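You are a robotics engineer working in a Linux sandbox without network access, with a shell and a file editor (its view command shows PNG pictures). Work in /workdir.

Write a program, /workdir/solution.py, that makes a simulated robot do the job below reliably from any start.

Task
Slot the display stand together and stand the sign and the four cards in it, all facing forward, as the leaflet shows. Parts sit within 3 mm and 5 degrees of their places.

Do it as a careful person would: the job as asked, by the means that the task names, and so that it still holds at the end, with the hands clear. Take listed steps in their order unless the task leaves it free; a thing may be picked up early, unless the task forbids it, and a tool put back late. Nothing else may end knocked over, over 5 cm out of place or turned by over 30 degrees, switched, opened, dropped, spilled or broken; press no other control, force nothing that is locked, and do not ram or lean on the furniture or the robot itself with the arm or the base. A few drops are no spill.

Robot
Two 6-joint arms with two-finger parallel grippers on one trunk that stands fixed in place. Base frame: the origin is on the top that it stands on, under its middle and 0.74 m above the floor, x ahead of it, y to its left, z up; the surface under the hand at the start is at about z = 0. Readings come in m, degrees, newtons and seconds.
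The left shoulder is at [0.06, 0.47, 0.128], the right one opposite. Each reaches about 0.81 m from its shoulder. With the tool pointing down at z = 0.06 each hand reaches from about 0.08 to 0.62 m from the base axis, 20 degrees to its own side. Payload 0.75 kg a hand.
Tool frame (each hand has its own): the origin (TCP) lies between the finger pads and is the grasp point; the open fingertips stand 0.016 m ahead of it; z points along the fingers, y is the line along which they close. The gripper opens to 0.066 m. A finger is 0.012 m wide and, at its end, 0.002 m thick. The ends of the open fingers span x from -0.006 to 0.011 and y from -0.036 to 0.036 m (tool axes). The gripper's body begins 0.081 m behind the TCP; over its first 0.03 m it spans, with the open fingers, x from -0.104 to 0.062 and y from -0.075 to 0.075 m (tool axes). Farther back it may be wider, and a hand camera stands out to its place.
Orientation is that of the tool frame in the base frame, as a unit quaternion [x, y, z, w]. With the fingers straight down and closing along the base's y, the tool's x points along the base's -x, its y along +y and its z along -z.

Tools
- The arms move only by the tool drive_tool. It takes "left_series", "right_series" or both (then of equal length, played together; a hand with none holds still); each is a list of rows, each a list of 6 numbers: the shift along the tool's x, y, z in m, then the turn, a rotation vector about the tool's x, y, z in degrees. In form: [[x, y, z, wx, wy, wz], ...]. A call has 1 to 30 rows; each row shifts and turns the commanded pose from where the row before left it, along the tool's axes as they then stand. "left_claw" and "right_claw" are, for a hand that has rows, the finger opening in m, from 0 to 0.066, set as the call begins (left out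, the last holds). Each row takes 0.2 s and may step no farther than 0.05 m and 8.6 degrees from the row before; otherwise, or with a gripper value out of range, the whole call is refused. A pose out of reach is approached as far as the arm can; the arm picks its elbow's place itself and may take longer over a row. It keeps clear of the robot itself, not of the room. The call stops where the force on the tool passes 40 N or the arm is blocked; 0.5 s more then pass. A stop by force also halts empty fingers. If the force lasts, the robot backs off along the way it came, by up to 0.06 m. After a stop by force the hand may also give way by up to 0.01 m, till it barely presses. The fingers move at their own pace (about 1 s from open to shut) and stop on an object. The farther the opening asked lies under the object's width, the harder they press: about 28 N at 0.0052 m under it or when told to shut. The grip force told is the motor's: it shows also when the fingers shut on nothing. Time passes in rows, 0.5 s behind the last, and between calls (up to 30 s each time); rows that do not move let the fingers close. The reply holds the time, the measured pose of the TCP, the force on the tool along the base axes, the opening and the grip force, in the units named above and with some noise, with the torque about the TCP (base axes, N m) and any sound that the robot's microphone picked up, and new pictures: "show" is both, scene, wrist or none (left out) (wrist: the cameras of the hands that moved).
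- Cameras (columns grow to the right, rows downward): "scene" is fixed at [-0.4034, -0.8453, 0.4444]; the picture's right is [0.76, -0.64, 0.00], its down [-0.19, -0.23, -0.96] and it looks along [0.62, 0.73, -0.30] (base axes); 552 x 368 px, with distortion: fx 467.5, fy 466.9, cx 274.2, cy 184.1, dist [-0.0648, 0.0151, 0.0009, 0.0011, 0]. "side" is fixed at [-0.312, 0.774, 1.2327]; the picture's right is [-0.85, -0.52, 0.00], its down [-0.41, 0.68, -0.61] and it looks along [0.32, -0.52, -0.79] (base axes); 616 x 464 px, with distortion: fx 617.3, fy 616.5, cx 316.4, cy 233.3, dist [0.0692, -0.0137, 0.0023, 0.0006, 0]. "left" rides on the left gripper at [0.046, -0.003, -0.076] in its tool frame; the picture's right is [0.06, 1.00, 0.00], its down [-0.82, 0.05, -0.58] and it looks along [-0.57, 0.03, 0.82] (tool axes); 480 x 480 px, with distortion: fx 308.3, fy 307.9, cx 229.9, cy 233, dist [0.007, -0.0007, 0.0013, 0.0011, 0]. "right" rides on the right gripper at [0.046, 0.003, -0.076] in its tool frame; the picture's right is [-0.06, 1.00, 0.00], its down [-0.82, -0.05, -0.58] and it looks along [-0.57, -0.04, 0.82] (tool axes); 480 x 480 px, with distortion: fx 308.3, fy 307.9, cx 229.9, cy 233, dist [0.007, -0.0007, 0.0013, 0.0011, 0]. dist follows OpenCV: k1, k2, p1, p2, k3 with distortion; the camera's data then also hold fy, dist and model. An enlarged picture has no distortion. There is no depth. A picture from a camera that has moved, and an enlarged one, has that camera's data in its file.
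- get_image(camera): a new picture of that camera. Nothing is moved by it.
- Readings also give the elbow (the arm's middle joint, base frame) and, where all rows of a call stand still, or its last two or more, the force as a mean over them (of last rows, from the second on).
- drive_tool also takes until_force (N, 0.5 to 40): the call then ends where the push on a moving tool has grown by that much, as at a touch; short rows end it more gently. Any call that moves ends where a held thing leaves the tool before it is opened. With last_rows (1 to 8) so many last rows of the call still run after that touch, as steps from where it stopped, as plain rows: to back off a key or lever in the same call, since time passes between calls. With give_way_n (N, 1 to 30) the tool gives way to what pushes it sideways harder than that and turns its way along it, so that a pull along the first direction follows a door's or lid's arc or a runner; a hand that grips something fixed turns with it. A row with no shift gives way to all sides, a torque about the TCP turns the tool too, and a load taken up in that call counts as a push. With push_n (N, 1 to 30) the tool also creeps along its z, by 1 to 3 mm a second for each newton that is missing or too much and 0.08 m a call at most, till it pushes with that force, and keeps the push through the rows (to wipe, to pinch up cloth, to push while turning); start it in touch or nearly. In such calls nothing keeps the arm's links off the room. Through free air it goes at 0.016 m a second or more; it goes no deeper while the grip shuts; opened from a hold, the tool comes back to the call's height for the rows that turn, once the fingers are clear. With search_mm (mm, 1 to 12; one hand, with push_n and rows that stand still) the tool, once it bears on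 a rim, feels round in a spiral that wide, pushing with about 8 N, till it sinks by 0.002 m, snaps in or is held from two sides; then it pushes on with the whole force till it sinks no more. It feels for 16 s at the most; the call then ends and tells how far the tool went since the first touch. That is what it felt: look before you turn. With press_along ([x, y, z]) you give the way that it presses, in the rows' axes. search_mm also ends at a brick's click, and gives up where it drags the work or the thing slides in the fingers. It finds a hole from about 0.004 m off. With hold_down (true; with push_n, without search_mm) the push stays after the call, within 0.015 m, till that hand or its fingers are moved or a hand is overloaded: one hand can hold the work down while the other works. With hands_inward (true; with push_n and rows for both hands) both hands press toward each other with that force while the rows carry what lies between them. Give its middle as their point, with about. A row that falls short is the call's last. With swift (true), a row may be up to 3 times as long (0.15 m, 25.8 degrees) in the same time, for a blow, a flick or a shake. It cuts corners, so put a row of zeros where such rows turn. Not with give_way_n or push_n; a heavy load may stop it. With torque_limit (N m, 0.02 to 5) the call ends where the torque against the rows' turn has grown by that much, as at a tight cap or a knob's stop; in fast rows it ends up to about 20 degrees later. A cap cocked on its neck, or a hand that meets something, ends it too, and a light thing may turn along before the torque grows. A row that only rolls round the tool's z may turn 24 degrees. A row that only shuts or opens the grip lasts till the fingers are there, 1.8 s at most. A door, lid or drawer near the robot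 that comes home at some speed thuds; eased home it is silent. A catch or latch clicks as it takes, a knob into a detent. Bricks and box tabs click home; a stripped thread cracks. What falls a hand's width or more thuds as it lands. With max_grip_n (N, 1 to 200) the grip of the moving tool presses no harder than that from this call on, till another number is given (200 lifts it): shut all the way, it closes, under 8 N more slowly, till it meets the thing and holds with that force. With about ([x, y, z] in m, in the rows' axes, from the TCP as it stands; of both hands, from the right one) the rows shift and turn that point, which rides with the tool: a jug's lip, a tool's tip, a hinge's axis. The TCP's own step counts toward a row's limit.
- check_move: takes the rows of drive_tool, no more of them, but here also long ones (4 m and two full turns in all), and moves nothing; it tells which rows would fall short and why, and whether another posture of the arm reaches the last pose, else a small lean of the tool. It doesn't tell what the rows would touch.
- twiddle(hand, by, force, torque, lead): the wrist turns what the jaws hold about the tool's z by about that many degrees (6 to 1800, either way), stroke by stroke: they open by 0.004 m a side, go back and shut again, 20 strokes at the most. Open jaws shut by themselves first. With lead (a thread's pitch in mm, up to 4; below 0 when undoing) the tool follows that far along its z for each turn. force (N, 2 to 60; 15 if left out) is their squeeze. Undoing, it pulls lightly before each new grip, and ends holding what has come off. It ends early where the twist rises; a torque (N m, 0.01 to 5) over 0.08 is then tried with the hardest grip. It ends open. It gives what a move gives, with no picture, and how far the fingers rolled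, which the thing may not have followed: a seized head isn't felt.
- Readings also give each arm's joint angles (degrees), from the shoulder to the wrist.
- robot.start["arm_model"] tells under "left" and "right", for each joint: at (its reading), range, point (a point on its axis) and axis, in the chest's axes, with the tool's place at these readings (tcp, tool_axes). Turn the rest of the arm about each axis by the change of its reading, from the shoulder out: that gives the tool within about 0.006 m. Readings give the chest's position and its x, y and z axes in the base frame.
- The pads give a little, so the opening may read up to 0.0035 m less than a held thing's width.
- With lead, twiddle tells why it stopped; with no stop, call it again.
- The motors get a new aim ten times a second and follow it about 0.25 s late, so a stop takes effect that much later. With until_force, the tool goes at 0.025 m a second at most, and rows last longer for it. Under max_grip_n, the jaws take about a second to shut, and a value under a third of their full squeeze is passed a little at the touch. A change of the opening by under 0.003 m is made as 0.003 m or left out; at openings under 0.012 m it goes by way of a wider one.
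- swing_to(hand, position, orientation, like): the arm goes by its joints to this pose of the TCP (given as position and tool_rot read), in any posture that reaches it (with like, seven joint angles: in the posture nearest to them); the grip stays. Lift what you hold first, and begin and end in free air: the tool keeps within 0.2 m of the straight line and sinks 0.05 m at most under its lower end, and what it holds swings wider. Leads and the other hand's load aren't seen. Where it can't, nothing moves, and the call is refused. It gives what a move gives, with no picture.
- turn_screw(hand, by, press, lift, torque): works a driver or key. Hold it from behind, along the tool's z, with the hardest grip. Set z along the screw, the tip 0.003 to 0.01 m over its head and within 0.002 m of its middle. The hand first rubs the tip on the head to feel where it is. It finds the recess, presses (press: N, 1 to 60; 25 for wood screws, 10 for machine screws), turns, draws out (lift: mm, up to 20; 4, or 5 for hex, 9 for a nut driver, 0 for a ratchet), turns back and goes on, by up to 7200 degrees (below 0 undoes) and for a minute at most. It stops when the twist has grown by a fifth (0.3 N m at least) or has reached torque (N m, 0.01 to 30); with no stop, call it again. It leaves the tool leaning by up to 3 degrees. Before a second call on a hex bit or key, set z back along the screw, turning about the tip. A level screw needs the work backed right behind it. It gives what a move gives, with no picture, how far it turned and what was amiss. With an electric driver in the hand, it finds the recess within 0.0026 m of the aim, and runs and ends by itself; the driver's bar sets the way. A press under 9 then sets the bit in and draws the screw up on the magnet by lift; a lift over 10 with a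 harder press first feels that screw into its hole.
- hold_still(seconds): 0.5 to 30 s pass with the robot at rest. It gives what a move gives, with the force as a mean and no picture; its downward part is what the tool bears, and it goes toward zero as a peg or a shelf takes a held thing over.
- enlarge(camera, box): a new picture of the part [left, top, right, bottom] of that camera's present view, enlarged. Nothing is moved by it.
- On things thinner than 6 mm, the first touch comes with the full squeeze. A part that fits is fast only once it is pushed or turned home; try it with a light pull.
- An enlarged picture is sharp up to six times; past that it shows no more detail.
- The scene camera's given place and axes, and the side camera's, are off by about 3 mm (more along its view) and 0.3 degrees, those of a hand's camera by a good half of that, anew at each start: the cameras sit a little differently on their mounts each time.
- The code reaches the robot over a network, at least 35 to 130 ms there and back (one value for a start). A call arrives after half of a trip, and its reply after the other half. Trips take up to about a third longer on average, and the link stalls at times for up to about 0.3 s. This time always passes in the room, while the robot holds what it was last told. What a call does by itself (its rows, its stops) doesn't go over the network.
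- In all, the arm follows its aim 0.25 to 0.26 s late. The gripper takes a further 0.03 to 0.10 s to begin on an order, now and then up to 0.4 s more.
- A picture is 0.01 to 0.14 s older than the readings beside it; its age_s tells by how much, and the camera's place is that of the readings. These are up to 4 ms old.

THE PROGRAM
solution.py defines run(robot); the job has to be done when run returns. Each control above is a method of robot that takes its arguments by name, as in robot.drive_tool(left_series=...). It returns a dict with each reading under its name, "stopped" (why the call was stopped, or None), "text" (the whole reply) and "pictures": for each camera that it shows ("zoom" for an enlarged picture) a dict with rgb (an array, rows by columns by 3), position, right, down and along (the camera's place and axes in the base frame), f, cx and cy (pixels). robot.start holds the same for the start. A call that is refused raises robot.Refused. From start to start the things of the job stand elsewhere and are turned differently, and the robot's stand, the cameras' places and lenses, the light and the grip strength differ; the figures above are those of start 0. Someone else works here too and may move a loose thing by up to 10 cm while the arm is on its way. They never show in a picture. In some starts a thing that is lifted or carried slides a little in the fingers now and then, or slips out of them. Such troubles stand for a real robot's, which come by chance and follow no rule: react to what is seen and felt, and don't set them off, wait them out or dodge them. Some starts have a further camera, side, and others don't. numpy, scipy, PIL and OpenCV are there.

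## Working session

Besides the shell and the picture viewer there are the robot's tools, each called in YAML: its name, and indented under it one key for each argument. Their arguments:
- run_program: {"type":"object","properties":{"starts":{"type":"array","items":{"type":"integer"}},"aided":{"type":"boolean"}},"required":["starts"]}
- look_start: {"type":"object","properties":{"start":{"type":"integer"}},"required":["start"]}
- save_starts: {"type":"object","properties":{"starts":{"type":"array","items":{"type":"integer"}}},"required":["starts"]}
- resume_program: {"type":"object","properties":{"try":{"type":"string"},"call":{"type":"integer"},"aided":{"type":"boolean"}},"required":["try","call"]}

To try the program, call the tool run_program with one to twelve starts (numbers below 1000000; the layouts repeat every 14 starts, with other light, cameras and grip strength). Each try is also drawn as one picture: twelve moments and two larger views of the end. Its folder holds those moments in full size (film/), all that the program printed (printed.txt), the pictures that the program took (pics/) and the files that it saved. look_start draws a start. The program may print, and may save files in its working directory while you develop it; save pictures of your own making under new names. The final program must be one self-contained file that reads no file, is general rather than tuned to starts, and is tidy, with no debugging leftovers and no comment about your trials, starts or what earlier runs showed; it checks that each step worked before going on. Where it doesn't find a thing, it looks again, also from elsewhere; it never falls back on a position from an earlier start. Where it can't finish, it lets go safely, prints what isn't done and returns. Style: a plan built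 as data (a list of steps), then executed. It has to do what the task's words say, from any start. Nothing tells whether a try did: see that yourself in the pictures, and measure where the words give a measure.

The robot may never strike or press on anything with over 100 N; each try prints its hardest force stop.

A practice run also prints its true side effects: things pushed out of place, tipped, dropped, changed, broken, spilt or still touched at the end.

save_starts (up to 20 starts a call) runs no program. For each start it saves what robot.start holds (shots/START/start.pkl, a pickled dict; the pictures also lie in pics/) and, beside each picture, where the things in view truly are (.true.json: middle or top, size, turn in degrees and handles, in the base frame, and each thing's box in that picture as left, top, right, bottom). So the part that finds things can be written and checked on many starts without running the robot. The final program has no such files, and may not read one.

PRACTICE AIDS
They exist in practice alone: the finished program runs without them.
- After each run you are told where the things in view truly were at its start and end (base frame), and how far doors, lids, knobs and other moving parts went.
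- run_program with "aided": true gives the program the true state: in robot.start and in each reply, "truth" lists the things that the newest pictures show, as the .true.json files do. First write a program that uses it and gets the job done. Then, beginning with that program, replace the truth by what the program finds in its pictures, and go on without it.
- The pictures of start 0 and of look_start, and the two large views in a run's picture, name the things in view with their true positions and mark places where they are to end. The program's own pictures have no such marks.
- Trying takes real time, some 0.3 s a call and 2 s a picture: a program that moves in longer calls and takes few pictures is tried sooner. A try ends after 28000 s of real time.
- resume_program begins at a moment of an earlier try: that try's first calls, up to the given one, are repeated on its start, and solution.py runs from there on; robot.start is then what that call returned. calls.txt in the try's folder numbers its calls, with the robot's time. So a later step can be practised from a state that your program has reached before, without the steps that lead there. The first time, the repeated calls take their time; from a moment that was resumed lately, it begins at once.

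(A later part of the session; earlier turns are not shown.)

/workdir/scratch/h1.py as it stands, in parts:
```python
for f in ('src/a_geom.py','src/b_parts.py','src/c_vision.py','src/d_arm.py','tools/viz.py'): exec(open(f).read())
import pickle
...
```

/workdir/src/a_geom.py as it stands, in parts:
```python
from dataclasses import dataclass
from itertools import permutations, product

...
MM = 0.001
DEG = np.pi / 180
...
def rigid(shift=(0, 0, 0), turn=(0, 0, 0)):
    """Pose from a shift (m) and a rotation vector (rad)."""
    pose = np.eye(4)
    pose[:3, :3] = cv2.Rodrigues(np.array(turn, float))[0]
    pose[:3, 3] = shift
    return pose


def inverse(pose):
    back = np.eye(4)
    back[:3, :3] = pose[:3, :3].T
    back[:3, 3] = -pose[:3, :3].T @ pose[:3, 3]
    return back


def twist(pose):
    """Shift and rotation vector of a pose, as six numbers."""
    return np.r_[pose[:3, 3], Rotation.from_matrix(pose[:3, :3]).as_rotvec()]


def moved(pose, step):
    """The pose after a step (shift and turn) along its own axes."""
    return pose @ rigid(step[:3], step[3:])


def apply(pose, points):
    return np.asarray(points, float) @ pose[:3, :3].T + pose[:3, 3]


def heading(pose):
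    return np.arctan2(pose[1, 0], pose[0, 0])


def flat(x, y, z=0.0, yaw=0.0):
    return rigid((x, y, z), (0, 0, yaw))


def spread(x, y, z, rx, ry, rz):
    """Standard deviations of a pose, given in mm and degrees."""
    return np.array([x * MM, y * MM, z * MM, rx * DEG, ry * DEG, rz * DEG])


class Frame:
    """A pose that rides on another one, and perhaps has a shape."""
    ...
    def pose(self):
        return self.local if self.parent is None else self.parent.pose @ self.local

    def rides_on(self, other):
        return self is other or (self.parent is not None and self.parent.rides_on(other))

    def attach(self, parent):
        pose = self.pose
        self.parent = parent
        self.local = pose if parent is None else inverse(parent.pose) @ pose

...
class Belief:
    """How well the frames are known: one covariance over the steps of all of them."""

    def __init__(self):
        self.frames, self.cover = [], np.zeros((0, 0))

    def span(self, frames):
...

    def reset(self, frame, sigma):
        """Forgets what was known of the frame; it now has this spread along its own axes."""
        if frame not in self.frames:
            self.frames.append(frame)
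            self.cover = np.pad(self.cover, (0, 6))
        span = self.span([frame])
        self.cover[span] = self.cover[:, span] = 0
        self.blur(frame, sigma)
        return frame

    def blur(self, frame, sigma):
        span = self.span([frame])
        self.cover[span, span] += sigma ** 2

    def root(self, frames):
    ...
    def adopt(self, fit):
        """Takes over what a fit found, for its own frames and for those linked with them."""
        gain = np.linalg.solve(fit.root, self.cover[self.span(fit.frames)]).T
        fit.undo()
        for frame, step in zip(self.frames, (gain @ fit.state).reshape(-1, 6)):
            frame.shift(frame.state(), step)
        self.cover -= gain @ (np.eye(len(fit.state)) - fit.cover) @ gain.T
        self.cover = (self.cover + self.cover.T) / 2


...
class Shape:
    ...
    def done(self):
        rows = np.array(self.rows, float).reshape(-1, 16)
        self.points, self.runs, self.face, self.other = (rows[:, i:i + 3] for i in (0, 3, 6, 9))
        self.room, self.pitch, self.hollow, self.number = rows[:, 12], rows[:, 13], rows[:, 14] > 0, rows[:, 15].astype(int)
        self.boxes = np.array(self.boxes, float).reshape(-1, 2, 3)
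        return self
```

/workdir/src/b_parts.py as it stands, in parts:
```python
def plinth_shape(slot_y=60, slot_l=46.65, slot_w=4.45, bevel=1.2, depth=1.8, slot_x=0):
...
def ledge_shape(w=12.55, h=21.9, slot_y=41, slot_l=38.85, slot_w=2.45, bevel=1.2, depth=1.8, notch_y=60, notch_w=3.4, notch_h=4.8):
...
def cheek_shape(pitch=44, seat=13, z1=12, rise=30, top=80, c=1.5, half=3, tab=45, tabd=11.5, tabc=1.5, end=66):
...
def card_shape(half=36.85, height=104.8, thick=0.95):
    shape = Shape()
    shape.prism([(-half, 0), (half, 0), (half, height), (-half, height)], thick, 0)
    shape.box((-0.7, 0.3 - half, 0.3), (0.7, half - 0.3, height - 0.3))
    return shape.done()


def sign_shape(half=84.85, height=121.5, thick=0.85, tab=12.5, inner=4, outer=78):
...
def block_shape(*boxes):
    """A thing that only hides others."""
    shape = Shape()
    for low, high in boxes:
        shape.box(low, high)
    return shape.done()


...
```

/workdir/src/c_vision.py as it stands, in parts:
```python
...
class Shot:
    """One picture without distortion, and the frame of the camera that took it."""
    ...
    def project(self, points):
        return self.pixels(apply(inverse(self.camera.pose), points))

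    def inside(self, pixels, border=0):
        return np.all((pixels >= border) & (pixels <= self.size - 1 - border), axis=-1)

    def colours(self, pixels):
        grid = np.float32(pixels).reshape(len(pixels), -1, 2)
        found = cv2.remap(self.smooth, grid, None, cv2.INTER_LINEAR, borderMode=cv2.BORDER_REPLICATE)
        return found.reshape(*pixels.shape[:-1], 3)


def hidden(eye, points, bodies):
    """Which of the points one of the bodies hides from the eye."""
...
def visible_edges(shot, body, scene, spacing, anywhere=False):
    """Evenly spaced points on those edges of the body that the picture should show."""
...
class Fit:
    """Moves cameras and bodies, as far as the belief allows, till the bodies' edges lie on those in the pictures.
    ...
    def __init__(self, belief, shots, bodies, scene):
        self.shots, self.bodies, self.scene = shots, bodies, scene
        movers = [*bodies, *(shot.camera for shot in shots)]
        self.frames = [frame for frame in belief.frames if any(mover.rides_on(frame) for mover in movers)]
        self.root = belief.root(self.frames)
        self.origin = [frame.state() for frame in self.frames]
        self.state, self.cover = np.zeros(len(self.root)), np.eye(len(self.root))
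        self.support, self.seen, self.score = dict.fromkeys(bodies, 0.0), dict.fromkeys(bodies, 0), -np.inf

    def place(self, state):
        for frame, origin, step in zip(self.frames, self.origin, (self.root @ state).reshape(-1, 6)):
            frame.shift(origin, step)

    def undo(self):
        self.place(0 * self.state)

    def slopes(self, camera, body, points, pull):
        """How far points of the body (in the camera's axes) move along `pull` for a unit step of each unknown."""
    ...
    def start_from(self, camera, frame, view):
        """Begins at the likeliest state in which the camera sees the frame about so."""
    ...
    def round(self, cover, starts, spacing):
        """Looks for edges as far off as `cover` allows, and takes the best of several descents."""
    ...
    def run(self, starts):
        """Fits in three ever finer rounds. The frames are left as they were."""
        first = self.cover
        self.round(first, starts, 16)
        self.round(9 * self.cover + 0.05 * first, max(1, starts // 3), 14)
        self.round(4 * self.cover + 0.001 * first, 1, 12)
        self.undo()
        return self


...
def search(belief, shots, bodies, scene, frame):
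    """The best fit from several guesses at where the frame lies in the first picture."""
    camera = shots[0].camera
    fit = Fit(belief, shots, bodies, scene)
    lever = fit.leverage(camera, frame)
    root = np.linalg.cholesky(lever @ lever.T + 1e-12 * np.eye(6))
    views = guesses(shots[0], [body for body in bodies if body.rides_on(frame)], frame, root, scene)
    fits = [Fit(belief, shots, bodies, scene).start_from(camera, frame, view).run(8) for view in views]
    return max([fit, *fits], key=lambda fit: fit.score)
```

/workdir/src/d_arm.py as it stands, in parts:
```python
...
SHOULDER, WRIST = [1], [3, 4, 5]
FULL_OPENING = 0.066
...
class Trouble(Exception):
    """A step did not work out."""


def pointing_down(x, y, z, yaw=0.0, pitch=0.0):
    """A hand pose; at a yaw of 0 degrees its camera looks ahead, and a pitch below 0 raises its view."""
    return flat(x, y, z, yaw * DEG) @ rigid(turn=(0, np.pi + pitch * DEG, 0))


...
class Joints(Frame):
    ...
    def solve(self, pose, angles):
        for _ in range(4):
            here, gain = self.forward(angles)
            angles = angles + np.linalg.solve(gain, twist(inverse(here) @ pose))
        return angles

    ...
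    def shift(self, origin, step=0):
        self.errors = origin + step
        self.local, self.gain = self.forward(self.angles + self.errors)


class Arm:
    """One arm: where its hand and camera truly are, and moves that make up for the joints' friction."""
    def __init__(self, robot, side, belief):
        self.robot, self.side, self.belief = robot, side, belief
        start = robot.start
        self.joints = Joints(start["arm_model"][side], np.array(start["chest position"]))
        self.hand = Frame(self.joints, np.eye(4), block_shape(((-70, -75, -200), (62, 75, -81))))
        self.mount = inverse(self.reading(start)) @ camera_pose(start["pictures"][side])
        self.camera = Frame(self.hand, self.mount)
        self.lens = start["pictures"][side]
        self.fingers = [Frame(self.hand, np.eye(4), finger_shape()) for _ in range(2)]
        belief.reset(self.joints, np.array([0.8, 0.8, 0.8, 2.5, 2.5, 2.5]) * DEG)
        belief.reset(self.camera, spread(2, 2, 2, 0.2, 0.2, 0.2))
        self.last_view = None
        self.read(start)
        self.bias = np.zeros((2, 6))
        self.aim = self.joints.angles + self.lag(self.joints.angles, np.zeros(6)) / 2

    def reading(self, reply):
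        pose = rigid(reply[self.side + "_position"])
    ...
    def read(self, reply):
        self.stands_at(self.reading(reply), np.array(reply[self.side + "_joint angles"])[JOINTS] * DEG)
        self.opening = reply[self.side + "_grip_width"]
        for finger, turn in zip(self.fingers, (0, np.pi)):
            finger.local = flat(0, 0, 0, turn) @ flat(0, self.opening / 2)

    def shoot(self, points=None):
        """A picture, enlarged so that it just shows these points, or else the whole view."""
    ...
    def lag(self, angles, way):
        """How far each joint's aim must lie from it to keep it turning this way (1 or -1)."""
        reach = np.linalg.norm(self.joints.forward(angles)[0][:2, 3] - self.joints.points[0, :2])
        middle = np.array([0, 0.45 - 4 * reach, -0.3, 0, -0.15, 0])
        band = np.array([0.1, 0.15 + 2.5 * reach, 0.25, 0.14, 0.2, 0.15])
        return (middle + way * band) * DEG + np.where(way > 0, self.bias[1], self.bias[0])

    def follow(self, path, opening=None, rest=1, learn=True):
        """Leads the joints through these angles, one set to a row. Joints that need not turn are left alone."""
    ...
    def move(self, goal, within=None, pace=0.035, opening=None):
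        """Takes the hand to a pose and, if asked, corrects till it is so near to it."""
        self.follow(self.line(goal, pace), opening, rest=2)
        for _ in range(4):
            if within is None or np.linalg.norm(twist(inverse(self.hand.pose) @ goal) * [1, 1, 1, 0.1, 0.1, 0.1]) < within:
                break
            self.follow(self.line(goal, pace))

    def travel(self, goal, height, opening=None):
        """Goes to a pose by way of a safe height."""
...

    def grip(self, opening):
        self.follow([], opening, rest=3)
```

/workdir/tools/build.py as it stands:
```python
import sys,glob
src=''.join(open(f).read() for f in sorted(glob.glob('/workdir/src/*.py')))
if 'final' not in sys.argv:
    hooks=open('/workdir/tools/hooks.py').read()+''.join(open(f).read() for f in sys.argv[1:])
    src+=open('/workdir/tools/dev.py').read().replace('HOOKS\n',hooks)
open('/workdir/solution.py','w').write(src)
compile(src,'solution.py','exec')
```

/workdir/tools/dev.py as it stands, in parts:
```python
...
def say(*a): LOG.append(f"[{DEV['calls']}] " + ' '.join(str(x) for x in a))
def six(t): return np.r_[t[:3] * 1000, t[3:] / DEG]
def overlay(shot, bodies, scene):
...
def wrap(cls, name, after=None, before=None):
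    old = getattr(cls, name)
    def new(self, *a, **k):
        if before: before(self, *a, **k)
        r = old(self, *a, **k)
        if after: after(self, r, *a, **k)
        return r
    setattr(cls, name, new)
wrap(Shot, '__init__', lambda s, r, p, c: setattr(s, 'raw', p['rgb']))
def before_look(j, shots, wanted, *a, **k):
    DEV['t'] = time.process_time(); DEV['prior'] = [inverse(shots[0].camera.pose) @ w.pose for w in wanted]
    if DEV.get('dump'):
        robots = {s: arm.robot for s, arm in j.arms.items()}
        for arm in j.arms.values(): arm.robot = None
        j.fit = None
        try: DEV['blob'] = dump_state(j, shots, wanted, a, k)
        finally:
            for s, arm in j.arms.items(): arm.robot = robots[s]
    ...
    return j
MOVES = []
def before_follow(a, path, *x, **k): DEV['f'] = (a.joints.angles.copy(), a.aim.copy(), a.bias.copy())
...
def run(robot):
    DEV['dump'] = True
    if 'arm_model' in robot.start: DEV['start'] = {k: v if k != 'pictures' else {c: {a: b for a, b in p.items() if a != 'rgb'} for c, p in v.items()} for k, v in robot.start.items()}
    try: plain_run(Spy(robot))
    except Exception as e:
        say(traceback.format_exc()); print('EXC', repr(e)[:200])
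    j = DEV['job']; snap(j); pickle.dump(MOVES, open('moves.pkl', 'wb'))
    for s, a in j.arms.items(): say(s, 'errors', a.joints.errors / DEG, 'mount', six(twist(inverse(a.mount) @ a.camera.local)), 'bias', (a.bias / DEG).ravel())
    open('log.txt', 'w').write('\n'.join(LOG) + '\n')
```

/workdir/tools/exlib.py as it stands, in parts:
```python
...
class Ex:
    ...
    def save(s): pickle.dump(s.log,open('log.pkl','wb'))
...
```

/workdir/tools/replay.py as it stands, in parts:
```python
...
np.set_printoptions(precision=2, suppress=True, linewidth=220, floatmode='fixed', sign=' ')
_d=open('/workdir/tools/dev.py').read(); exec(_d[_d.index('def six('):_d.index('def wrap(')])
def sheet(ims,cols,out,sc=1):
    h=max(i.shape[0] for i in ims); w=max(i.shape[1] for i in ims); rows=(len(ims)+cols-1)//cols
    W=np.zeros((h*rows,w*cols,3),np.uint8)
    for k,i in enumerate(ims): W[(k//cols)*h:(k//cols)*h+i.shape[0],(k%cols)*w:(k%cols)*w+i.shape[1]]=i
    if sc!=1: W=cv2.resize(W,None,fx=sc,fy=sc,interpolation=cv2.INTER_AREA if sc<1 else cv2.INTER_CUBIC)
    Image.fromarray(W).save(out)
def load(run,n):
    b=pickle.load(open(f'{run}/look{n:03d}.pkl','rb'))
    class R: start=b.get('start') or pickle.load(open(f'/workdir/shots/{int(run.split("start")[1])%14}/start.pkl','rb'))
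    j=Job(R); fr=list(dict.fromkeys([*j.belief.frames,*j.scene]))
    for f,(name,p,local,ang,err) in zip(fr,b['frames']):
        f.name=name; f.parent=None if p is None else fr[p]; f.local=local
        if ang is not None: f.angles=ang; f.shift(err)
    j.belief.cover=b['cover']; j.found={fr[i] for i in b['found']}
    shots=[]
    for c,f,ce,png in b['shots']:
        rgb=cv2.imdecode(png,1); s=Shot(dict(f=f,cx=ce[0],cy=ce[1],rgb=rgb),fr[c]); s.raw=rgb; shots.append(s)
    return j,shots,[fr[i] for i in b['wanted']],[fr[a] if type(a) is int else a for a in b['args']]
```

```bash
cd /workdir && cp -r src old/src2 && python3 - <<'E'
import re
p='src/a_geom.py'; s=open(p).read()
s=s.replace('''def heading(pose):
    return np.arctan2(pose[1, 0], pose[0, 0])


''','''def transfer(pose):
    """The matrix that turns a step along the pose's axes into one along the axes that it is given in."""
    turn = pose[:3, :3]
    return np.block([[turn, np.cross(pose[:3, 3], turn.T).T], [np.zeros((3, 3)), turn]])


def raised(pose, height):
    return rigid((0, 0, height)) @ pose


''')
s=s.replace('''    def __init__(self):
        self.frames, self.cover = [], np.zeros((0, 0))
''','''    def __init__(self):
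        self.frames, self.cover = [], np.zeros((0, 0))
''')
s=s.replace('''    def reset(self, frame, sigma):
        """Forgets what was known of the frame; it now has this spread along its own axes."""''','''    def reset(self, frame, sigma, pivot=None):
        """Forgets what was known of the frame; it now has this spread."""''')
s=s.replace('''        self.blur(frame, sigma)
        return frame

    def blur(self, frame, sigma):
        span = self.span([frame])
        self.cover[span, span] += sigma ** 2
''','''        self.blur(frame, sigma, pivot)
        return frame

    def blur(self, frame, sigma, pivot=None):
        """Adds a spread along the axes of the pivot, or else along the frame's own."""
        link = np.eye(6) if pivot is None else transfer(inverse(frame.pose) @ pivot.pose)
        span = self.span([frame])
        self.cover[np.ix_(span, span)] += link * sigma ** 2 @ link.T

    def blurred(self, frame, sigma, pivot=None):
        other = copy.copy(self)
        other.cover = self.cover.copy()
        other.blur(frame, sigma, pivot)
        return other
''')
s=s.replace('''        gain = np.linalg.solve(fit.root, self.cover[self.span(fit.frames)]).T
        fit.undo()
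''','''        self.cover = fit.belief.cover
        gain = np.linalg.solve(fit.root, self.cover[self.span(fit.frames)]).T
''')
s=s.replace("from dataclasses import dataclass\n","import copy\nfrom dataclasses import dataclass\n")
open(p,'w').write(s)

p='src/c_vision.py'; s=open(p).read()
s=s.replace("self.shots, self.bodies, self.scene = shots, bodies, scene","self.belief, self.shots, self.bodies, self.scene = belief, shots, bodies, scene")
s=s.replace('''    """The best fit from several guesses at where the frame lies in the first picture."""''','''    """Fits that begin at several guesses at where the frame lies in the first picture."""''')
s=s.replace('''    fits = [Fit(belief, shots, bodies, scene).start_from(camera, frame, view).run(8) for view in views]
    return max([fit, *fits], key=lambda fit: fit.score)''','''    return [Fit(belief, shots, bodies, scene).start_from(camera, frame, view).run(8) for view in views]''')
s=s.replace('''        self.undo()
        return self
''','''        self.poses = {body: body.pose for body in self.bodies}
        self.place(0 * self.state)
        return self
''').replace('''        self.round(4 * self.cover + 0.001 * first, 1, 12)
''','''        self.round(4 * self.cover + 0.001 * first, 1, 12)
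        self.place(self.state)
''').replace('''    def undo(self):
        self.place(0 * self.state)

''','')
open(p,'w').write(s)

p='src/d_arm.py'; s=open(p).read()
s=s.replace('''    """A step did not work out."""
''','''    """A step did not work out."""


class Slipped(Trouble):
    """What a hand held has left it."""
''')
s=s.replace('''                self.aim = self.joints.angles + self.lag(self.joints.angles, np.zeros(6))
                raise Trouble(f"the {self.side} arm was stopped: {reply['stopped']}")''','''                self.aim = self.joints.angles
                problem = Slipped if "left the tool" in reply["stopped"] else Trouble
                raise problem(f"the {self.side} arm was stopped: {reply['stopped']}")''')
s=s.replace('''    def grip(self, opening):
        self.follow([], opening, rest=3)''','''    def course(self, frame, goal):
        """Turns of shoulder and wrist that take a frame on the hand to a goal, and the step that the wrist makes."""
        gain = transfer(inverse(frame.pose) @ self.joints.pose) @ self.joints.gain
        rows, columns = [0, 1, 2, 5], SHOULDER + WRIST
        course = np.zeros(6)
        course[columns] = np.linalg.solve(gain[np.ix_(rows, columns)], twist(inverse(frame.pose) @ goal)[rows])
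        return course, gain[:, WRIST] @ course[WRIST]

    def line_up(self, frame, goal, play):
        """Turns the wrist till the shoulder alone would take the frame to the goal, within the play along x and y."""
        for _ in range(10):
            course, miss = self.course(frame, goal)
            if np.all(np.abs(miss[:2]) < play) and abs(miss[5]) < 0.25 * DEG:
                break
            course[SHOULDER] = 0
            self.follow([self.joints.angles + course])

    def lower(self, frame, goal):
        """Turns the shoulder alone, which is soft, till the frame would be at the goal's height."""
        course, _ = self.course(frame, goal)
        course[WRIST] = 0
        self.follow(self.joints.angles + np.outer([0.4, 0.7, 1], course), learn=False)

    def grip(self, opening):
        self.follow([], opening, rest=3)''')
open(p,'w').write(s)
E
cat > src/e_job.py <<'E'


# ---------------------------------------------------------------- the job

@dataclass(eq=False)
class Kind:
    """A kind of part and how it is handled. Lengths are in m."""

    shape: Shape
    side: str               # the hand that takes it
    grasp: np.ndarray       # that hand's pose on the part
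    foot: float             # its lowest point, over its origin
    top: float              # its highest point
    thickness: float        # between the fingers
    gap: float              # finger opening to take it with
    release: float          # finger opening to leave it with
    carry: float            # how high over the table it is carried
    clear: float            # from this height over its seat on it touches nothing
    entry: float            # at this height over its seat it enters the tight fit
    play: tuple             # how near to the seat it has to be then, along x and y
    leans: bool = False     # whether it is thin enough to lean in its slot


CHEEK = Kind(cheek_shape(), "left", pointing_down(0.022, 0, 0.062), foot=-0.0115, top=0.080, thickness=0.006,
             gap=0.032, release=0.032, carry=0.05, clear=0.0115, entry=0.0115, play=(0.0008, 0.0005))
LEDGE = Kind(ledge_shape(), "left", pointing_down(0, 0, 0.020, -90), foot=0, top=0.022, thickness=0.025,
             gap=0.044, release=0.038, carry=0.13, clear=0.013, entry=0.005, play=(0.0005, 0.00025))
SIGN = Kind(sign_shape(), "right", pointing_down(0, 0, 0.108, 90, -15), foot=0, top=0.122, thickness=0.002,
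            gap=0.026, release=0.018, carry=0.135, clear=0.012, entry=0.012, play=(0.0004, 0.0007), leans=True)
CARD = Kind(card_shape(), "right", pointing_down(0, 0, 0.098, 90, -15), foot=0, top=0.105, thickness=0.002,
            gap=0.026, release=0.016, carry=0.135, clear=0.012, entry=0.012, play=(0.0004, 0.0007), leans=True)

COLOURS = {"pink": (238, 165, 205), "purple": (120, 85, 185), "yellow": (225, 195, 65), "green": (40, 130, 105)}

SURVEY = [
    ("left", "plinth", pointing_down(0.09, 0.03, 0.24)),
    ("left", "plinth", pointing_down(0.17, 0.13, 0.24, -90)),
    ("left", "board", pointing_down(0.0, 0.24, 0.2)),
    ("left", "board", pointing_down(0.06, 0.30, 0.2, -90)),
    ("right", "plinth", pointing_down(0.17, -0.1, 0.24, 90)),
    ("right", "plinth", pointing_down(0.09, -0.03, 0.24)),
    ("right", "rack", pointing_down(-0.02, -0.25, 0.25)),
]

LOOKOUTS = {
    "plinth": [("left", pointing_down(0.17, 0.20, 0.26, -90)), ("right", pointing_down(0.17, -0.20, 0.26, 90))],
    "board": [("left", pointing_down(0.06, 0.36, 0.26, -90)), ("left", pointing_down(0.0, 0.24, 0.26)),
              ("left", pointing_down(0.2, 0.34, 0.26, -90))],
    "rack": [("right", pointing_down(-0.02, -0.25, 0.27)), ("right", pointing_down(0.04, -0.36, 0.27, 60))],
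}

PARKED = {"left": pointing_down(0.25, 0.35, 0.26), "right": pointing_down(0.25, -0.35, 0.28)}

NUDGED = spread(4, 4, 0.1, 0.1, 0.1, 3)
MOVED = spread(50, 50, 0.1, 0.1, 0.1, 18)
SLID = spread(3, 0.1, 7, 0.1, 4, 0.1)


@dataclass(eq=False)
class Step:
    """Puts the named part on its seat, which is given in the host's axes."""

    name: str
    kind: Kind
    host: str
    seat: tuple


PLAN = [
    Step("right cheek", CHEEK, "plinth", (0, -0.060, 0.020)),
    Step("left cheek", CHEEK, "plinth", (0, 0.060, 0.020)),
    Step("front ledge", LEDGE, "plinth", (-0.044, 0, 0.027)),
    Step("middle ledge", LEDGE, "plinth", (0, 0, 0.057)),
    Step("top ledge", LEDGE, "plinth", (0.044, 0, 0.087)),
    Step("sign", SIGN, "top ledge", (0, 0, 0.010)),
    Step("purple card", CARD, "middle ledge", (0, 0.041, 0.010)),
    Step("yellow card", CARD, "middle ledge", (0, -0.041, 0.010)),
    Step("green card", CARD, "front ledge", (0, 0.041, 0.010)),
    Step("pink card", CARD, "front ledge", (0, -0.041, 0.010)),
]


class World:
    """The things on the table, and what the hands' cameras tell of them."""

    def __init__(self, robot):
        self.belief = Belief()
        self.arms = {side: Arm(robot, side, self.belief) for side in ("left", "right")}
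        self.parts, self.found = [], set()
        self.plinth = self.add_part("plinth", None, flat(0.17, 0), plinth_shape(), spread(25, 20, 0.1, 0.05, 0.05, 9))
        board = Frame(None, flat(0.2, 0.245, 0.02), block_shape(((-72, -48, -12), (72, 48, -0.5))), "board")
        rack = Frame(None, flat(0.15, -0.255, 0.008), block_shape(((-160, -98, 0), (15, 98, 12))), "rack")
        self.groups = {"plinth": self.plinth, "board": board, "rack": rack}
        for holder in (board, rack):
            self.belief.reset(holder, spread(18, 18, 0.5, 0.1, 0.1, 6))
        for y in (-0.035, 0.035):
            self.add_part("cheek", board, flat(0, y), CHEEK.shape, spread(0.7, 0.7, 0.2, 0.7, 0.1, 0.3))
        for x in (-0.100, -0.156, -0.212):
            self.add_part("ledge", board, flat(x, 0, -0.012), LEDGE.shape, spread(2.5, 5, 0.2, 0.1, 0.1, 2))
        self.add_part("sign", rack, flat(0, 0), SIGN.shape, spread(1, 1, 0.5, 0.1, 1.5, 0.3))
        for x, y in product((-0.0715, -0.1415), (0.053, -0.053)):
            self.add_part("card", rack, flat(x, y), CARD.shape, spread(1.5, 1, 0.5, 0.1, 2, 0.4))
        hands = [frame for arm in self.arms.values() for frame in (arm.hand, *arm.fingers)]
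        self.scene = [*self.parts, board, rack, *hands]

    def add_part(self, name, parent, local, shape, sigma):
        self.parts.append(self.belief.reset(Frame(parent, local, shape, name), sigma))
        return self.parts[-1]

    def in_view(self, shots, part):
        return sum(len(visible_edges(shot, part, self.scene, 12)["index"]) for shot in shots)

    def best_fit(self, shots, wanted, doubts):
        """Fits the wanted parts and the steady ones around them; then again for each frame that may have moved."""
        steady = [part for part in self.found if part.shape not in (SIGN.shape, CARD.shape) or not part.rides_on(self.plinth)]
        bodies = [part for part in self.parts if part in wanted or part in steady and self.in_view(shots, part) > 8]
        best = Fit(self.belief, shots, bodies, self.scene).run(24)
        bar = best.score + 5
        for frame, *doubt in doubts:
            for fit in search(self.belief.blurred(frame, *doubt), shots, bodies, self.scene, frame):
                apart = all(np.linalg.norm((fit.poses[part] - other.pose)[:3, 3]) > 0.02 for part in wanted
                            for other in self.found if other.shape is part.shape and not other.rides_on(frame) and other is not part)
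                if fit.score > bar and apart:
                    best, bar = fit, fit.score
        return best

    def look(self, shots, wanted, *doubts):
        """Brings the belief up to date, if the pictures show the wanted parts."""
        fit = self.best_fit(shots, wanted, doubts)
        if not wanted or any(fit.support[part] < 0.42 or fit.seen[part] < 12 for part in wanted):
            return False
        self.belief.adopt(fit)
        self.found.update(wanted)
        return True

    def members(self, group, shots):
        """Those parts of a group that the pictures should show well."""
        return [part for part in self.parts if part.rides_on(group) and self.in_view(shots, part) > 20]

    def survey(self):
        """Finds all parts from several sides, which also tells how the arms' readings are off."""
        for side, name, view in SURVEY:
            arm, group = self.arms[side], self.groups[name]
            arm.travel(view, 0.2, FULL_OPENING)
            shots = [arm.shoot()]
            wanted = self.members(group, shots)
            if not self.look(shots, wanted, (group, NUDGED)) and not self.look(shots, wanted, (group, MOVED)):
                raise Trouble(f"the {name} was not found")
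        self.name_cards(shots[0])

    def name_cards(self, shot):
        cards = [part for part in self.parts if part.name == "card"]
        grid = np.array([(-1.5, y, z) for y in range(-30, 31, 6) for z in range(20, 100, 6)]) * MM
        tints = []
        for card in cards:
            points = apply(card.pose, grid)
            pixels = shot.project(points)
            shown = shot.inside(pixels) & ~hidden(shot.camera.pose[:3, 3], points, self.scene)
            tint = np.median(shot.colours(pixels[shown]), axis=0)
            tints.append(tint / tint.sum())
        names = min(permutations(COLOURS), key=lambda names: sum(
            np.linalg.norm(tint - np.divide(COLOURS[name], sum(COLOURS[name]))) for tint, name in zip(tints, names)))
        for card, name in zip(cards, names):
            card.name = name + " card"

    def find(self, part):
        """Looks from one place after another for a part that is not where it was."""
        nearest = min(self.groups.values(), key=lambda group: abs(group.pose[1, 3] - part.pose[1, 3]))
        for side, view in LOOKOUTS[nearest.name]:
            arm = self.arms[side]
            if any(other.rides_on(arm.hand) for other in self.parts):
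                continue
            arm.travel(view, 0.26, FULL_OPENING)
            movers = [frame for frame in (part, *self.groups.values()) if part.rides_on(frame)]
            if self.look([arm.shoot()], [part], *((frame, MOVED) for frame in dict.fromkeys(movers))):
                return
        raise Trouble(f"the {part.name} was not found")


class Job:
    """Carries out the steps of the plan."""

    def __init__(self, robot):
        self.world = World(robot)
        self.belief, self.arms = self.world.belief, self.world.arms
        self.chosen = {"plinth": self.world.plinth}
        self.done = []

    def seat(self, step, height=0.0):
        return self.chosen[step.host].pose @ rigid(step.seat) @ flat(0, 0, height)

    def offset(self, step):
        return twist(inverse(self.seat(step)) @ self.chosen[step.name].pose)

    def in_place(self, step):
        part, kind = self.chosen[step.name], step.kind
        offset = self.offset(step)
        return offset[2] < 0.002 and np.linalg.norm(offset[:2]) < 0.003 and abs(offset[3]) < 2 * DEG

    def upright(self, step):
        return abs(self.offset(step)[4]) < 1.6 * DEG

    # ------------------------------------------------------------ looking at the stand

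    def watch(self, side):
        """Puts a hand where its camera sees the front of the stand from the side."""
        sign = 1 if side == "left" else -1
        x, y = self.world.plinth.pose[:2, 3]
        view = pointing_down(max(x - 0.11, 0.04), y + sign * 0.21, 0.2, -sign * 60, -12)
        arm = self.arms[side]
        if np.linalg.norm((arm.hand.pose - view)[:3, 3]) > 0.025:
            arm.travel(view, 0.2, FULL_OPENING)
        return arm

    def sight(self, step):
        """Measures, with both hands' cameras, how the step's part lies to its seat."""
        world, part, arm = self.world, self.chosen[step.name], self.arms[step.kind.side]
        watcher = self.watch("left" if arm.side == "right" else "right")
        outline = part.shape.points[::10]
        shots = [watcher.shoot(np.r_[apply(part.pose, outline), apply(self.seat(step), outline)]), arm.shoot()]
        self.belief.blur(world.plinth, spread(0.4, 0.4, 0, 0, 0, 0.2))
        self.belief.blur(part, spread(0.3, 0.3, 0.3, 0.3, 0.3, 0.3))
        stand = [self.chosen[name] for name in ("plinth", *(done.name for done in self.done if not done.kind.leans))]
        wanted = [part, max(stand, key=lambda member: world.in_view(shots, member))]
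        doubts = [(part, SLID, arm.hand)] if part.rides_on(arm.hand) else []
        if not world.look(shots, wanted, *doubts) and not world.look(shots, wanted, (world.plinth, NUDGED)):
            raise Trouble(f"the {step.name} or the stand is not where it should be")

    # ------------------------------------------------------------ taking

    def take(self, step):
        world, part, kind = self.world, self.chosen[step.name], step.kind
        arm = self.arms[kind.side]
        above = kind.top + 0.036 - kind.grasp[2, 3]
        for _ in range(4):
            arm.travel(raised(part.pose @ kind.grasp, above), 0.14 if kind.side == "left" else 0.2, FULL_OPENING)
            self.belief.blur(part, spread(0.5, 0.5, 0.1, 0.1, 0.1, 0.3))
            if world.look([arm.shoot()], [part], (part, NUDGED)):
                arm.move(raised(part.pose @ kind.grasp, above - 0.012), 0.0025, opening=kind.gap)
                arm.move(part.pose @ kind.grasp, 0.0015, pace=0.01)
                arm.grip(0)
                if abs(arm.opening - kind.thickness) < 0.003:
                    break
                arm.grip(kind.gap)
            arm.move(raised(arm.hand.pose, above), pace=0.012)
            world.find(part)
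        else:
            raise Trouble(f"the {step.name} could not be gripped")
        part.attach(arm.hand)
        held = twist(kind.grasp @ part.local)
        closing = np.abs(kind.grasp[:3, 1])
        part.local = inverse(kind.grasp) @ rigid(held[:3] * (1 - closing), held[3:] * closing)
        self.belief.reset(part, spread(2, 0.6, 2, 0.6, 1.5, 0.7), arm.hand)
        arm.move(raised(arm.hand.pose, 0.025), pace=0.008)

    # ------------------------------------------------------------ fitting

    def over(self, step, height):
        """The hand's pose that holds the part so high over its seat."""
        return self.seat(step, height) @ inverse(self.chosen[step.name].local)

    def carry(self, step):
        kind, arm = step.kind, self.arms[step.kind.side]
        self.watch("left" if arm.side == "right" else "right")
        height = kind.carry + kind.grasp[2, 3] - kind.foot
        arm.travel(self.over(step, kind.clear + 0.025), height)
        self.sight(step)

    def enter(self, step):
        """Leads the part's foot into its fit and tells whether it went in."""
        kind, arm = step.kind, self.arms[step.kind.side]
        foot = Frame(self.chosen[step.name], flat(0, 0, kind.foot))
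        arm.move(self.over(step, kind.clear + 0.008), 0.0015)
        arm.move(self.over(step, kind.entry + 0.003), pace=0.004)
        arm.line_up(foot, self.seat(step, kind.foot + kind.entry), kind.play)
        self.sight(step)
        arm.line_up(foot, self.seat(step, kind.foot + kind.entry), kind.play)
        for press in (0.003, 0.005, 0.007):
            arm.lower(foot, self.seat(step, kind.foot + kind.entry - press))
            if self.offset(step)[2] < kind.entry - 0.0022:
                arm.follow(arm.line(self.over(step, -0.003), 0.003), learn=False)
                break
        self.sight(step)
        return self.offset(step)[2] < 0.5 * kind.entry

    def steady(self, step):
        """With the fingers loosely round a plate's top, brings it upright."""
        arm = self.arms[step.kind.side]
        arm.grip(0.0045)
        top = Frame(arm.hand, inverse(step.kind.grasp) @ flat(0, 0, step.kind.grasp[2, 3]))
        arm.line_up(top, self.seat(step, (inverse(self.seat(step)) @ top.pose)[2, 3]), (0.0005, 0.005))
        arm.grip(0.0045)

    def leave(self, step):
        kind, part, arm = step.kind, self.chosen[step.name], self.arms[step.kind.side]
        if kind.leans:
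            self.steady(step)
        arm.grip(kind.release)
        part.attach(self.chosen[step.host])
        part.local = rigid(step.seat)
        self.belief.reset(part, spread(0.6, 0.8, 1.5, 0.7, 3 if kind.leans else 1, 0.5))
        arm.move(raised(arm.hand.pose, kind.top + 0.04 - kind.grasp[2, 3]), pace=0.012)
        self.sight(step)

    def lose(self, step):
        """Looks for a part that has slipped out of the fingers."""
        part, arm = self.chosen[step.name], self.arms[step.kind.side]
        part.attach(None)
        raise Trouble("slipped")

    def do(self, step):
        spare = [part for part in self.world.parts if part not in self.chosen.values() and step.name.endswith(part.name)]
        part = self.chosen[step.name] = spare[0]
        for _ in range(3):
            try:
                self.take(step)
                self.carry(step)
                if not any(self.enter(step) for _ in range(6)):
                    raise Trouble(f"the {step.name} does not go in")
                self.leave(step)
            except Slipped:
                self.lose(step)
                continue
            if self.in_place(step):
                self.done.append(step)
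                return
        raise Trouble(f"the {step.name} does not stay in its place")

    # ------------------------------------------------------------ finishing

    def inspect(self):
        """Looks at the whole stand from both sides."""
        points = np.concatenate([apply(part.pose, part.shape.points[::10]) for part in self.chosen.values()])
        shots = [self.watch(side).shoot(points) for side in self.arms]
        self.belief.blur(self.world.plinth, spread(1, 1, 0, 0, 0, 0.5))
        for step in self.done:
            if step.kind.leans:
                part = self.chosen[step.name]
                self.belief.blur(part, spread(0.3, 0.3, 0.1, 0.1, 3, 0.2))
                self.world.look(shots, [part])

    def straighten(self, step):
        kind, arm = step.kind, self.arms[step.kind.side]
        above = kind.top + 0.036 - kind.grasp[2, 3]
        arm.travel(self.seat(step, above) @ kind.grasp, 0.26, kind.gap)
        self.sight(step)
        arm.move(self.seat(step, above - 0.012) @ kind.grasp, 0.0015)
        arm.move(self.seat(step, 0.003) @ kind.grasp, pace=0.008)
        self.leave(step)

    def finish(self):
        for _ in range(5):
            self.inspect()
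            leaning = [step for step in self.done if step.kind.leans and not self.upright(step)]
            if not leaning:
                break
            for step in leaning:
                self.straighten(step)
            self.arms["right"].travel(raised(self.arms["right"].hand.pose, 0.05), 0.26)
        for side, arm in self.arms.items():
            arm.travel(PARKED[side], 0.26)


def run(robot):
    job = Job(robot)
    job.world.survey()
    for step in PLAN:
        job.do(step)
    job.finish()
E
python3 - <<'E'
p='/workdir/tools/dev.py'; s=open(p).read()
a=s.index('def before_look'); b=s.index('MOVES = []')
s=s[:a]+'''def frames_of(j): return list(dict.fromkeys([*j.belief.frames, *j.world.scene]))
def dump_state(j, shots=(), wanted=(), doubts=()):
    frames = frames_of(j); ix = lambda f: None if f is None else frames.index(f)
    return dict(start=DEV['start'], chosen={k: ix(f) for k, f in j.chosen.items()}, done=[s.name for s in j.done], calls=DEV['calls'], looks=DEV['looks'],
                arms={s: {k: copy.deepcopy(v) for k, v in a.__dict__.items() if isinstance(v, (np.ndarray, float, int, type(None))) and k != 'robot'} for s, a in j.arms.items()},
                frames=[(f.name, ix(f.parent), f.local.copy(), getattr(f, 'angles', None), getattr(f, 'errors', None)) for f in frames],
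                cover=j.belief.cover.copy(), found=[ix(f) for f in j.world.found], wanted=[ix(f) for f in wanted],
                doubts=[[ix(x) if isinstance(x, Frame) else x for x in d] for d in doubts],
                shots=[(ix(s.camera), s.f, s.centre, cv2.imencode('.png', s.raw)[1]) for s in shots])
def before_fit(w, shots, wanted, doubts):
    DEV['t'] = time.process_time(); DEV['prior'] = [inverse(shots[0].camera.pose) @ x.pose for x in wanted]
    DEV['blob'] = dump_state(DEV['job'], shots, wanted, doubts); DEV['belief'] = w.belief
def after_fit(w, f, shots, wanted, doubts):
    DEV['looks'] += 1; n = DEV['looks']; f.place(f.state)
    DEV['line'] = (f'{time.process_time() - DEV["t"]:.1f}s z2={f.state @ f.state:.0f}' + (' WIDE ' if f.belief is not w.belief else ' ')
        + ' '.join(f"{'*' if b in wanted else ''}{b.name[:4]}:{f.support[b] * 100:.0f}/{f.seen[b]}" for b in f.bodies)
        + (f" mv {six(twist(inverse(DEV['prior'][0]) @ inverse(shots[0].camera.pose) @ wanted[0].pose)).round(1).tolist()}" if wanted else ''))
    Image.fromarray(np.concatenate([overlay(s, f.bodies, w.scene) for s in shots], 1)).save(f'look{n:03d}.jpg', quality=92)
    f.place(0 * f.state); pickle.dump(DEV['blob'], open(f'look{n:03d}.pkl', 'wb'))
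wrap(World, 'best_fit', after_fit, before_fit)
wrap(World, 'look', lambda w, ok, *a: say(f"look{DEV['looks']}", 'OK' if ok else 'FAIL', DEV['line']))
wrap(Job, '__init__', lambda j, r, robot: DEV.update(job=j))
def snap(j, *a):
    pickle.dump(dump_state(j), open(f"snap{DEV['calls']:04d}.pkl", 'wb'))
def fill(j, b):
    fr = frames_of(j)
    for f, (name, p, local, ang, err) in zip(fr, b['frames']):
        f.name = name; f.parent = None if p is None else fr[p]; f.local = local
        if ang is not None: f.angles = ang; f.shift(err)
    j.belief.cover = b['cover']; j.world.found = {fr[i] for i in b['found']}; j.chosen = {k: fr[i] for k, i in b['chosen'].items()}
    j.done = [s for s in PLAN if s.name in b['done']]
    for s, d in b['arms'].items(): j.arms[s].__dict__.update(d)
    return fr
def restore(robot, path):
    b = pickle.load(open(path, 'rb')); robot.start = DEV['start'] = b['start']; DEV.update(calls=b['calls'], looks=b['looks'])
    j = Job(robot); fill(j, b)
    return j
'''+s[b:]
s=s.replace("DEV['dump'] = True\n    ","")
open(p,'w').write(s)
p='/workdir/tools/replay.py'; s=open(p).read()
s=s.replace("exec(_d[_d.index('def six('):_d.index('def wrap(')])","exec(_d[_d.index('def six('):_d.index('def wrap(')]); exec(_d[_d.index('def frames_of('):_d.index('def dump_state(')]); exec(_d[_d.index('def fill('):_d.index('def restore(')])")
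s=s[:s.index('def load(')]+'''def load(run,n):
    b=pickle.load(open(f'{run}/look{n:03d}.pkl','rb'))
    class R: start=b['start']
    j=Job(R); fr=fill(j,b); shots=[]
    for c,f,ce,png in b['shots']:
        rgb=cv2.imdecode(png,1); s=Shot(dict(f=f,cx=ce[0],cy=ce[1],rgb=rgb),fr[c]); s.raw=rgb; shots.append(s)
    return j,shots,[fr[i] for i in b['wanted']],[[fr[a] if type(a) is int else a for a in d] for d in b['doubts']]
def line(f,wanted=()): return f'score={f.score:.0f} z2={f.state @ f.state:.0f} '+' '.join(f"{'*' if b in wanted else ''}{b.name[:4]}:{f.support[b] * 100:.0f}/{f.seen[b]}" for b in f.bodies)
'''
open(p,'w').write(s)
E
cat > tools/hooks.py <<'E'
r1 = lambda v: np.round(v, 1).tolist()
wrap(Job, 'do', None, lambda j, step: (say('=====', step.name), snap(j)))
wrap(Job, 'finish', None, lambda j: (say('===== finish'), snap(j)))
wrap(Job, 'straighten', None, lambda j, s: (say('===== straighten', s.name), snap(j)))
wrap(World, 'find', None, lambda w, p: say('===== FIND', p.name))
wrap(Job, 'inspect', lambda j, r: say('  leans', {s.name: r1(j.offset(s)[4] / DEG) for s in j.done if s.kind.leans}))
wrap(Arm, 'move', lambda a, r, goal, *x, **k: say('  move', a.side, r1(goal[:3, 3] * 1000), 'err', r1(six(twist(inverse(goal) @ a.hand.pose)))))
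wrap(Arm, 'grip', lambda a, r, o: say('  grip', o, a.opening, DEV['last'][a.side + '_finger_force']))
wrap(Job, 'sight', lambda j, r, s: say('  offset', r1(six(j.offset(s))), *(('inhand', r1(six(twist(s.kind.grasp @ j.chosen[s.name].local)))) if j.chosen[s.name].parent is j.arms[s.kind.side].hand else ())))
wrap(Arm, 'line_up', lambda a, r, f, g, p: say('  line_up', r1(six(a.course(f, g)[1])), 'z', r1((f.pose - g)[2, 3] * 1000)))
wrap(Job, 'enter', lambda j, r, s: say('  enter', r))
E
python3 tools/build.py && python3 - <<'E'
import json,glob,collections
c=collections.Counter()
for s in range(14):
    for f in glob.glob(f'/workdir/shots/{s}/pics/*.true.json'):
        d=json.load(open(f)); d=d if isinstance(d,list) else d.get('things',d)
        for t in d:
            if 'stall' in t['name']: c[(s,t['name'][:6],round(t['yaw']))]+=1
print(sorted(c))
E
```

```text
[(0, 'green ', -96), (0, 'pink s', -96), (0, 'purple', -96), (0, 'stall ', -96), (0, 'yellow', -96), (1, 'green ', -97), (1, 'pink s', -97), (1, 'purple', -97), (1, 'stall ', -97), (1, 'yellow', -97), (2, 'green ', -92), (2, 'pink s', -92), (2, 'purple', -92), (2, 'stall ', -92), (2, 'yellow', -92), (3, 'green ', -93), (3, 'pink s', -93), (3, 'purple', -93), (3, 'stall ', -93), (3, 'yellow', -93), (4, 'green ', -94), (4, 'pink s', -94), (4, 'purple', -94), (4, 'stall ', -94), (4, 'yellow', -94), (5, 'green ', -93), (5, 'pink s', -93), (5, 'purple', -93), (5, 'stall ', -93), (5, 'yellow', -93), (6, 'green ', -88), (6, 'pink s', -88), (6, 'purple', -88), (6, 'stall ', -88), (6, 'yellow', -88), (7, 'green ', -97), (7, 'pink s', -97), (7, 'purple', -97), (7, 'stall ', -97), (7, 'yellow', -97), (8, 'green ', -93), (8, 'pink s', -93), (8, 'purple', -93), (8, 'stall ', -93), (8, 'yellow', -93), (9, 'green ', -94), (9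, 'pink s', -94), (9, 'purple', -94), (9, 'stall ', -94), (9, 'yellow', -94), (10, 'green ', -89), (10, 'pink s', -89), (10, 'purple', -89), (10, 'stall ', -89), (10, 'yellow', -89), (11, 'green ', -95), (11, 'pink s', -95), (11, 'purple', -95), (11, 'stall ', -95), (11, 'yellow', -95), (12, 'green ', -100), (12, 'pink s', -100), (12, 'purple', -100), (12, 'stall ', -100), (12, 'yellow', -100), (13, 'green ', -88), (13, 'pink s', -88), (13, 'purple', -88), (13, 'stall ', -88), (13, 'yellow', -88)]
```

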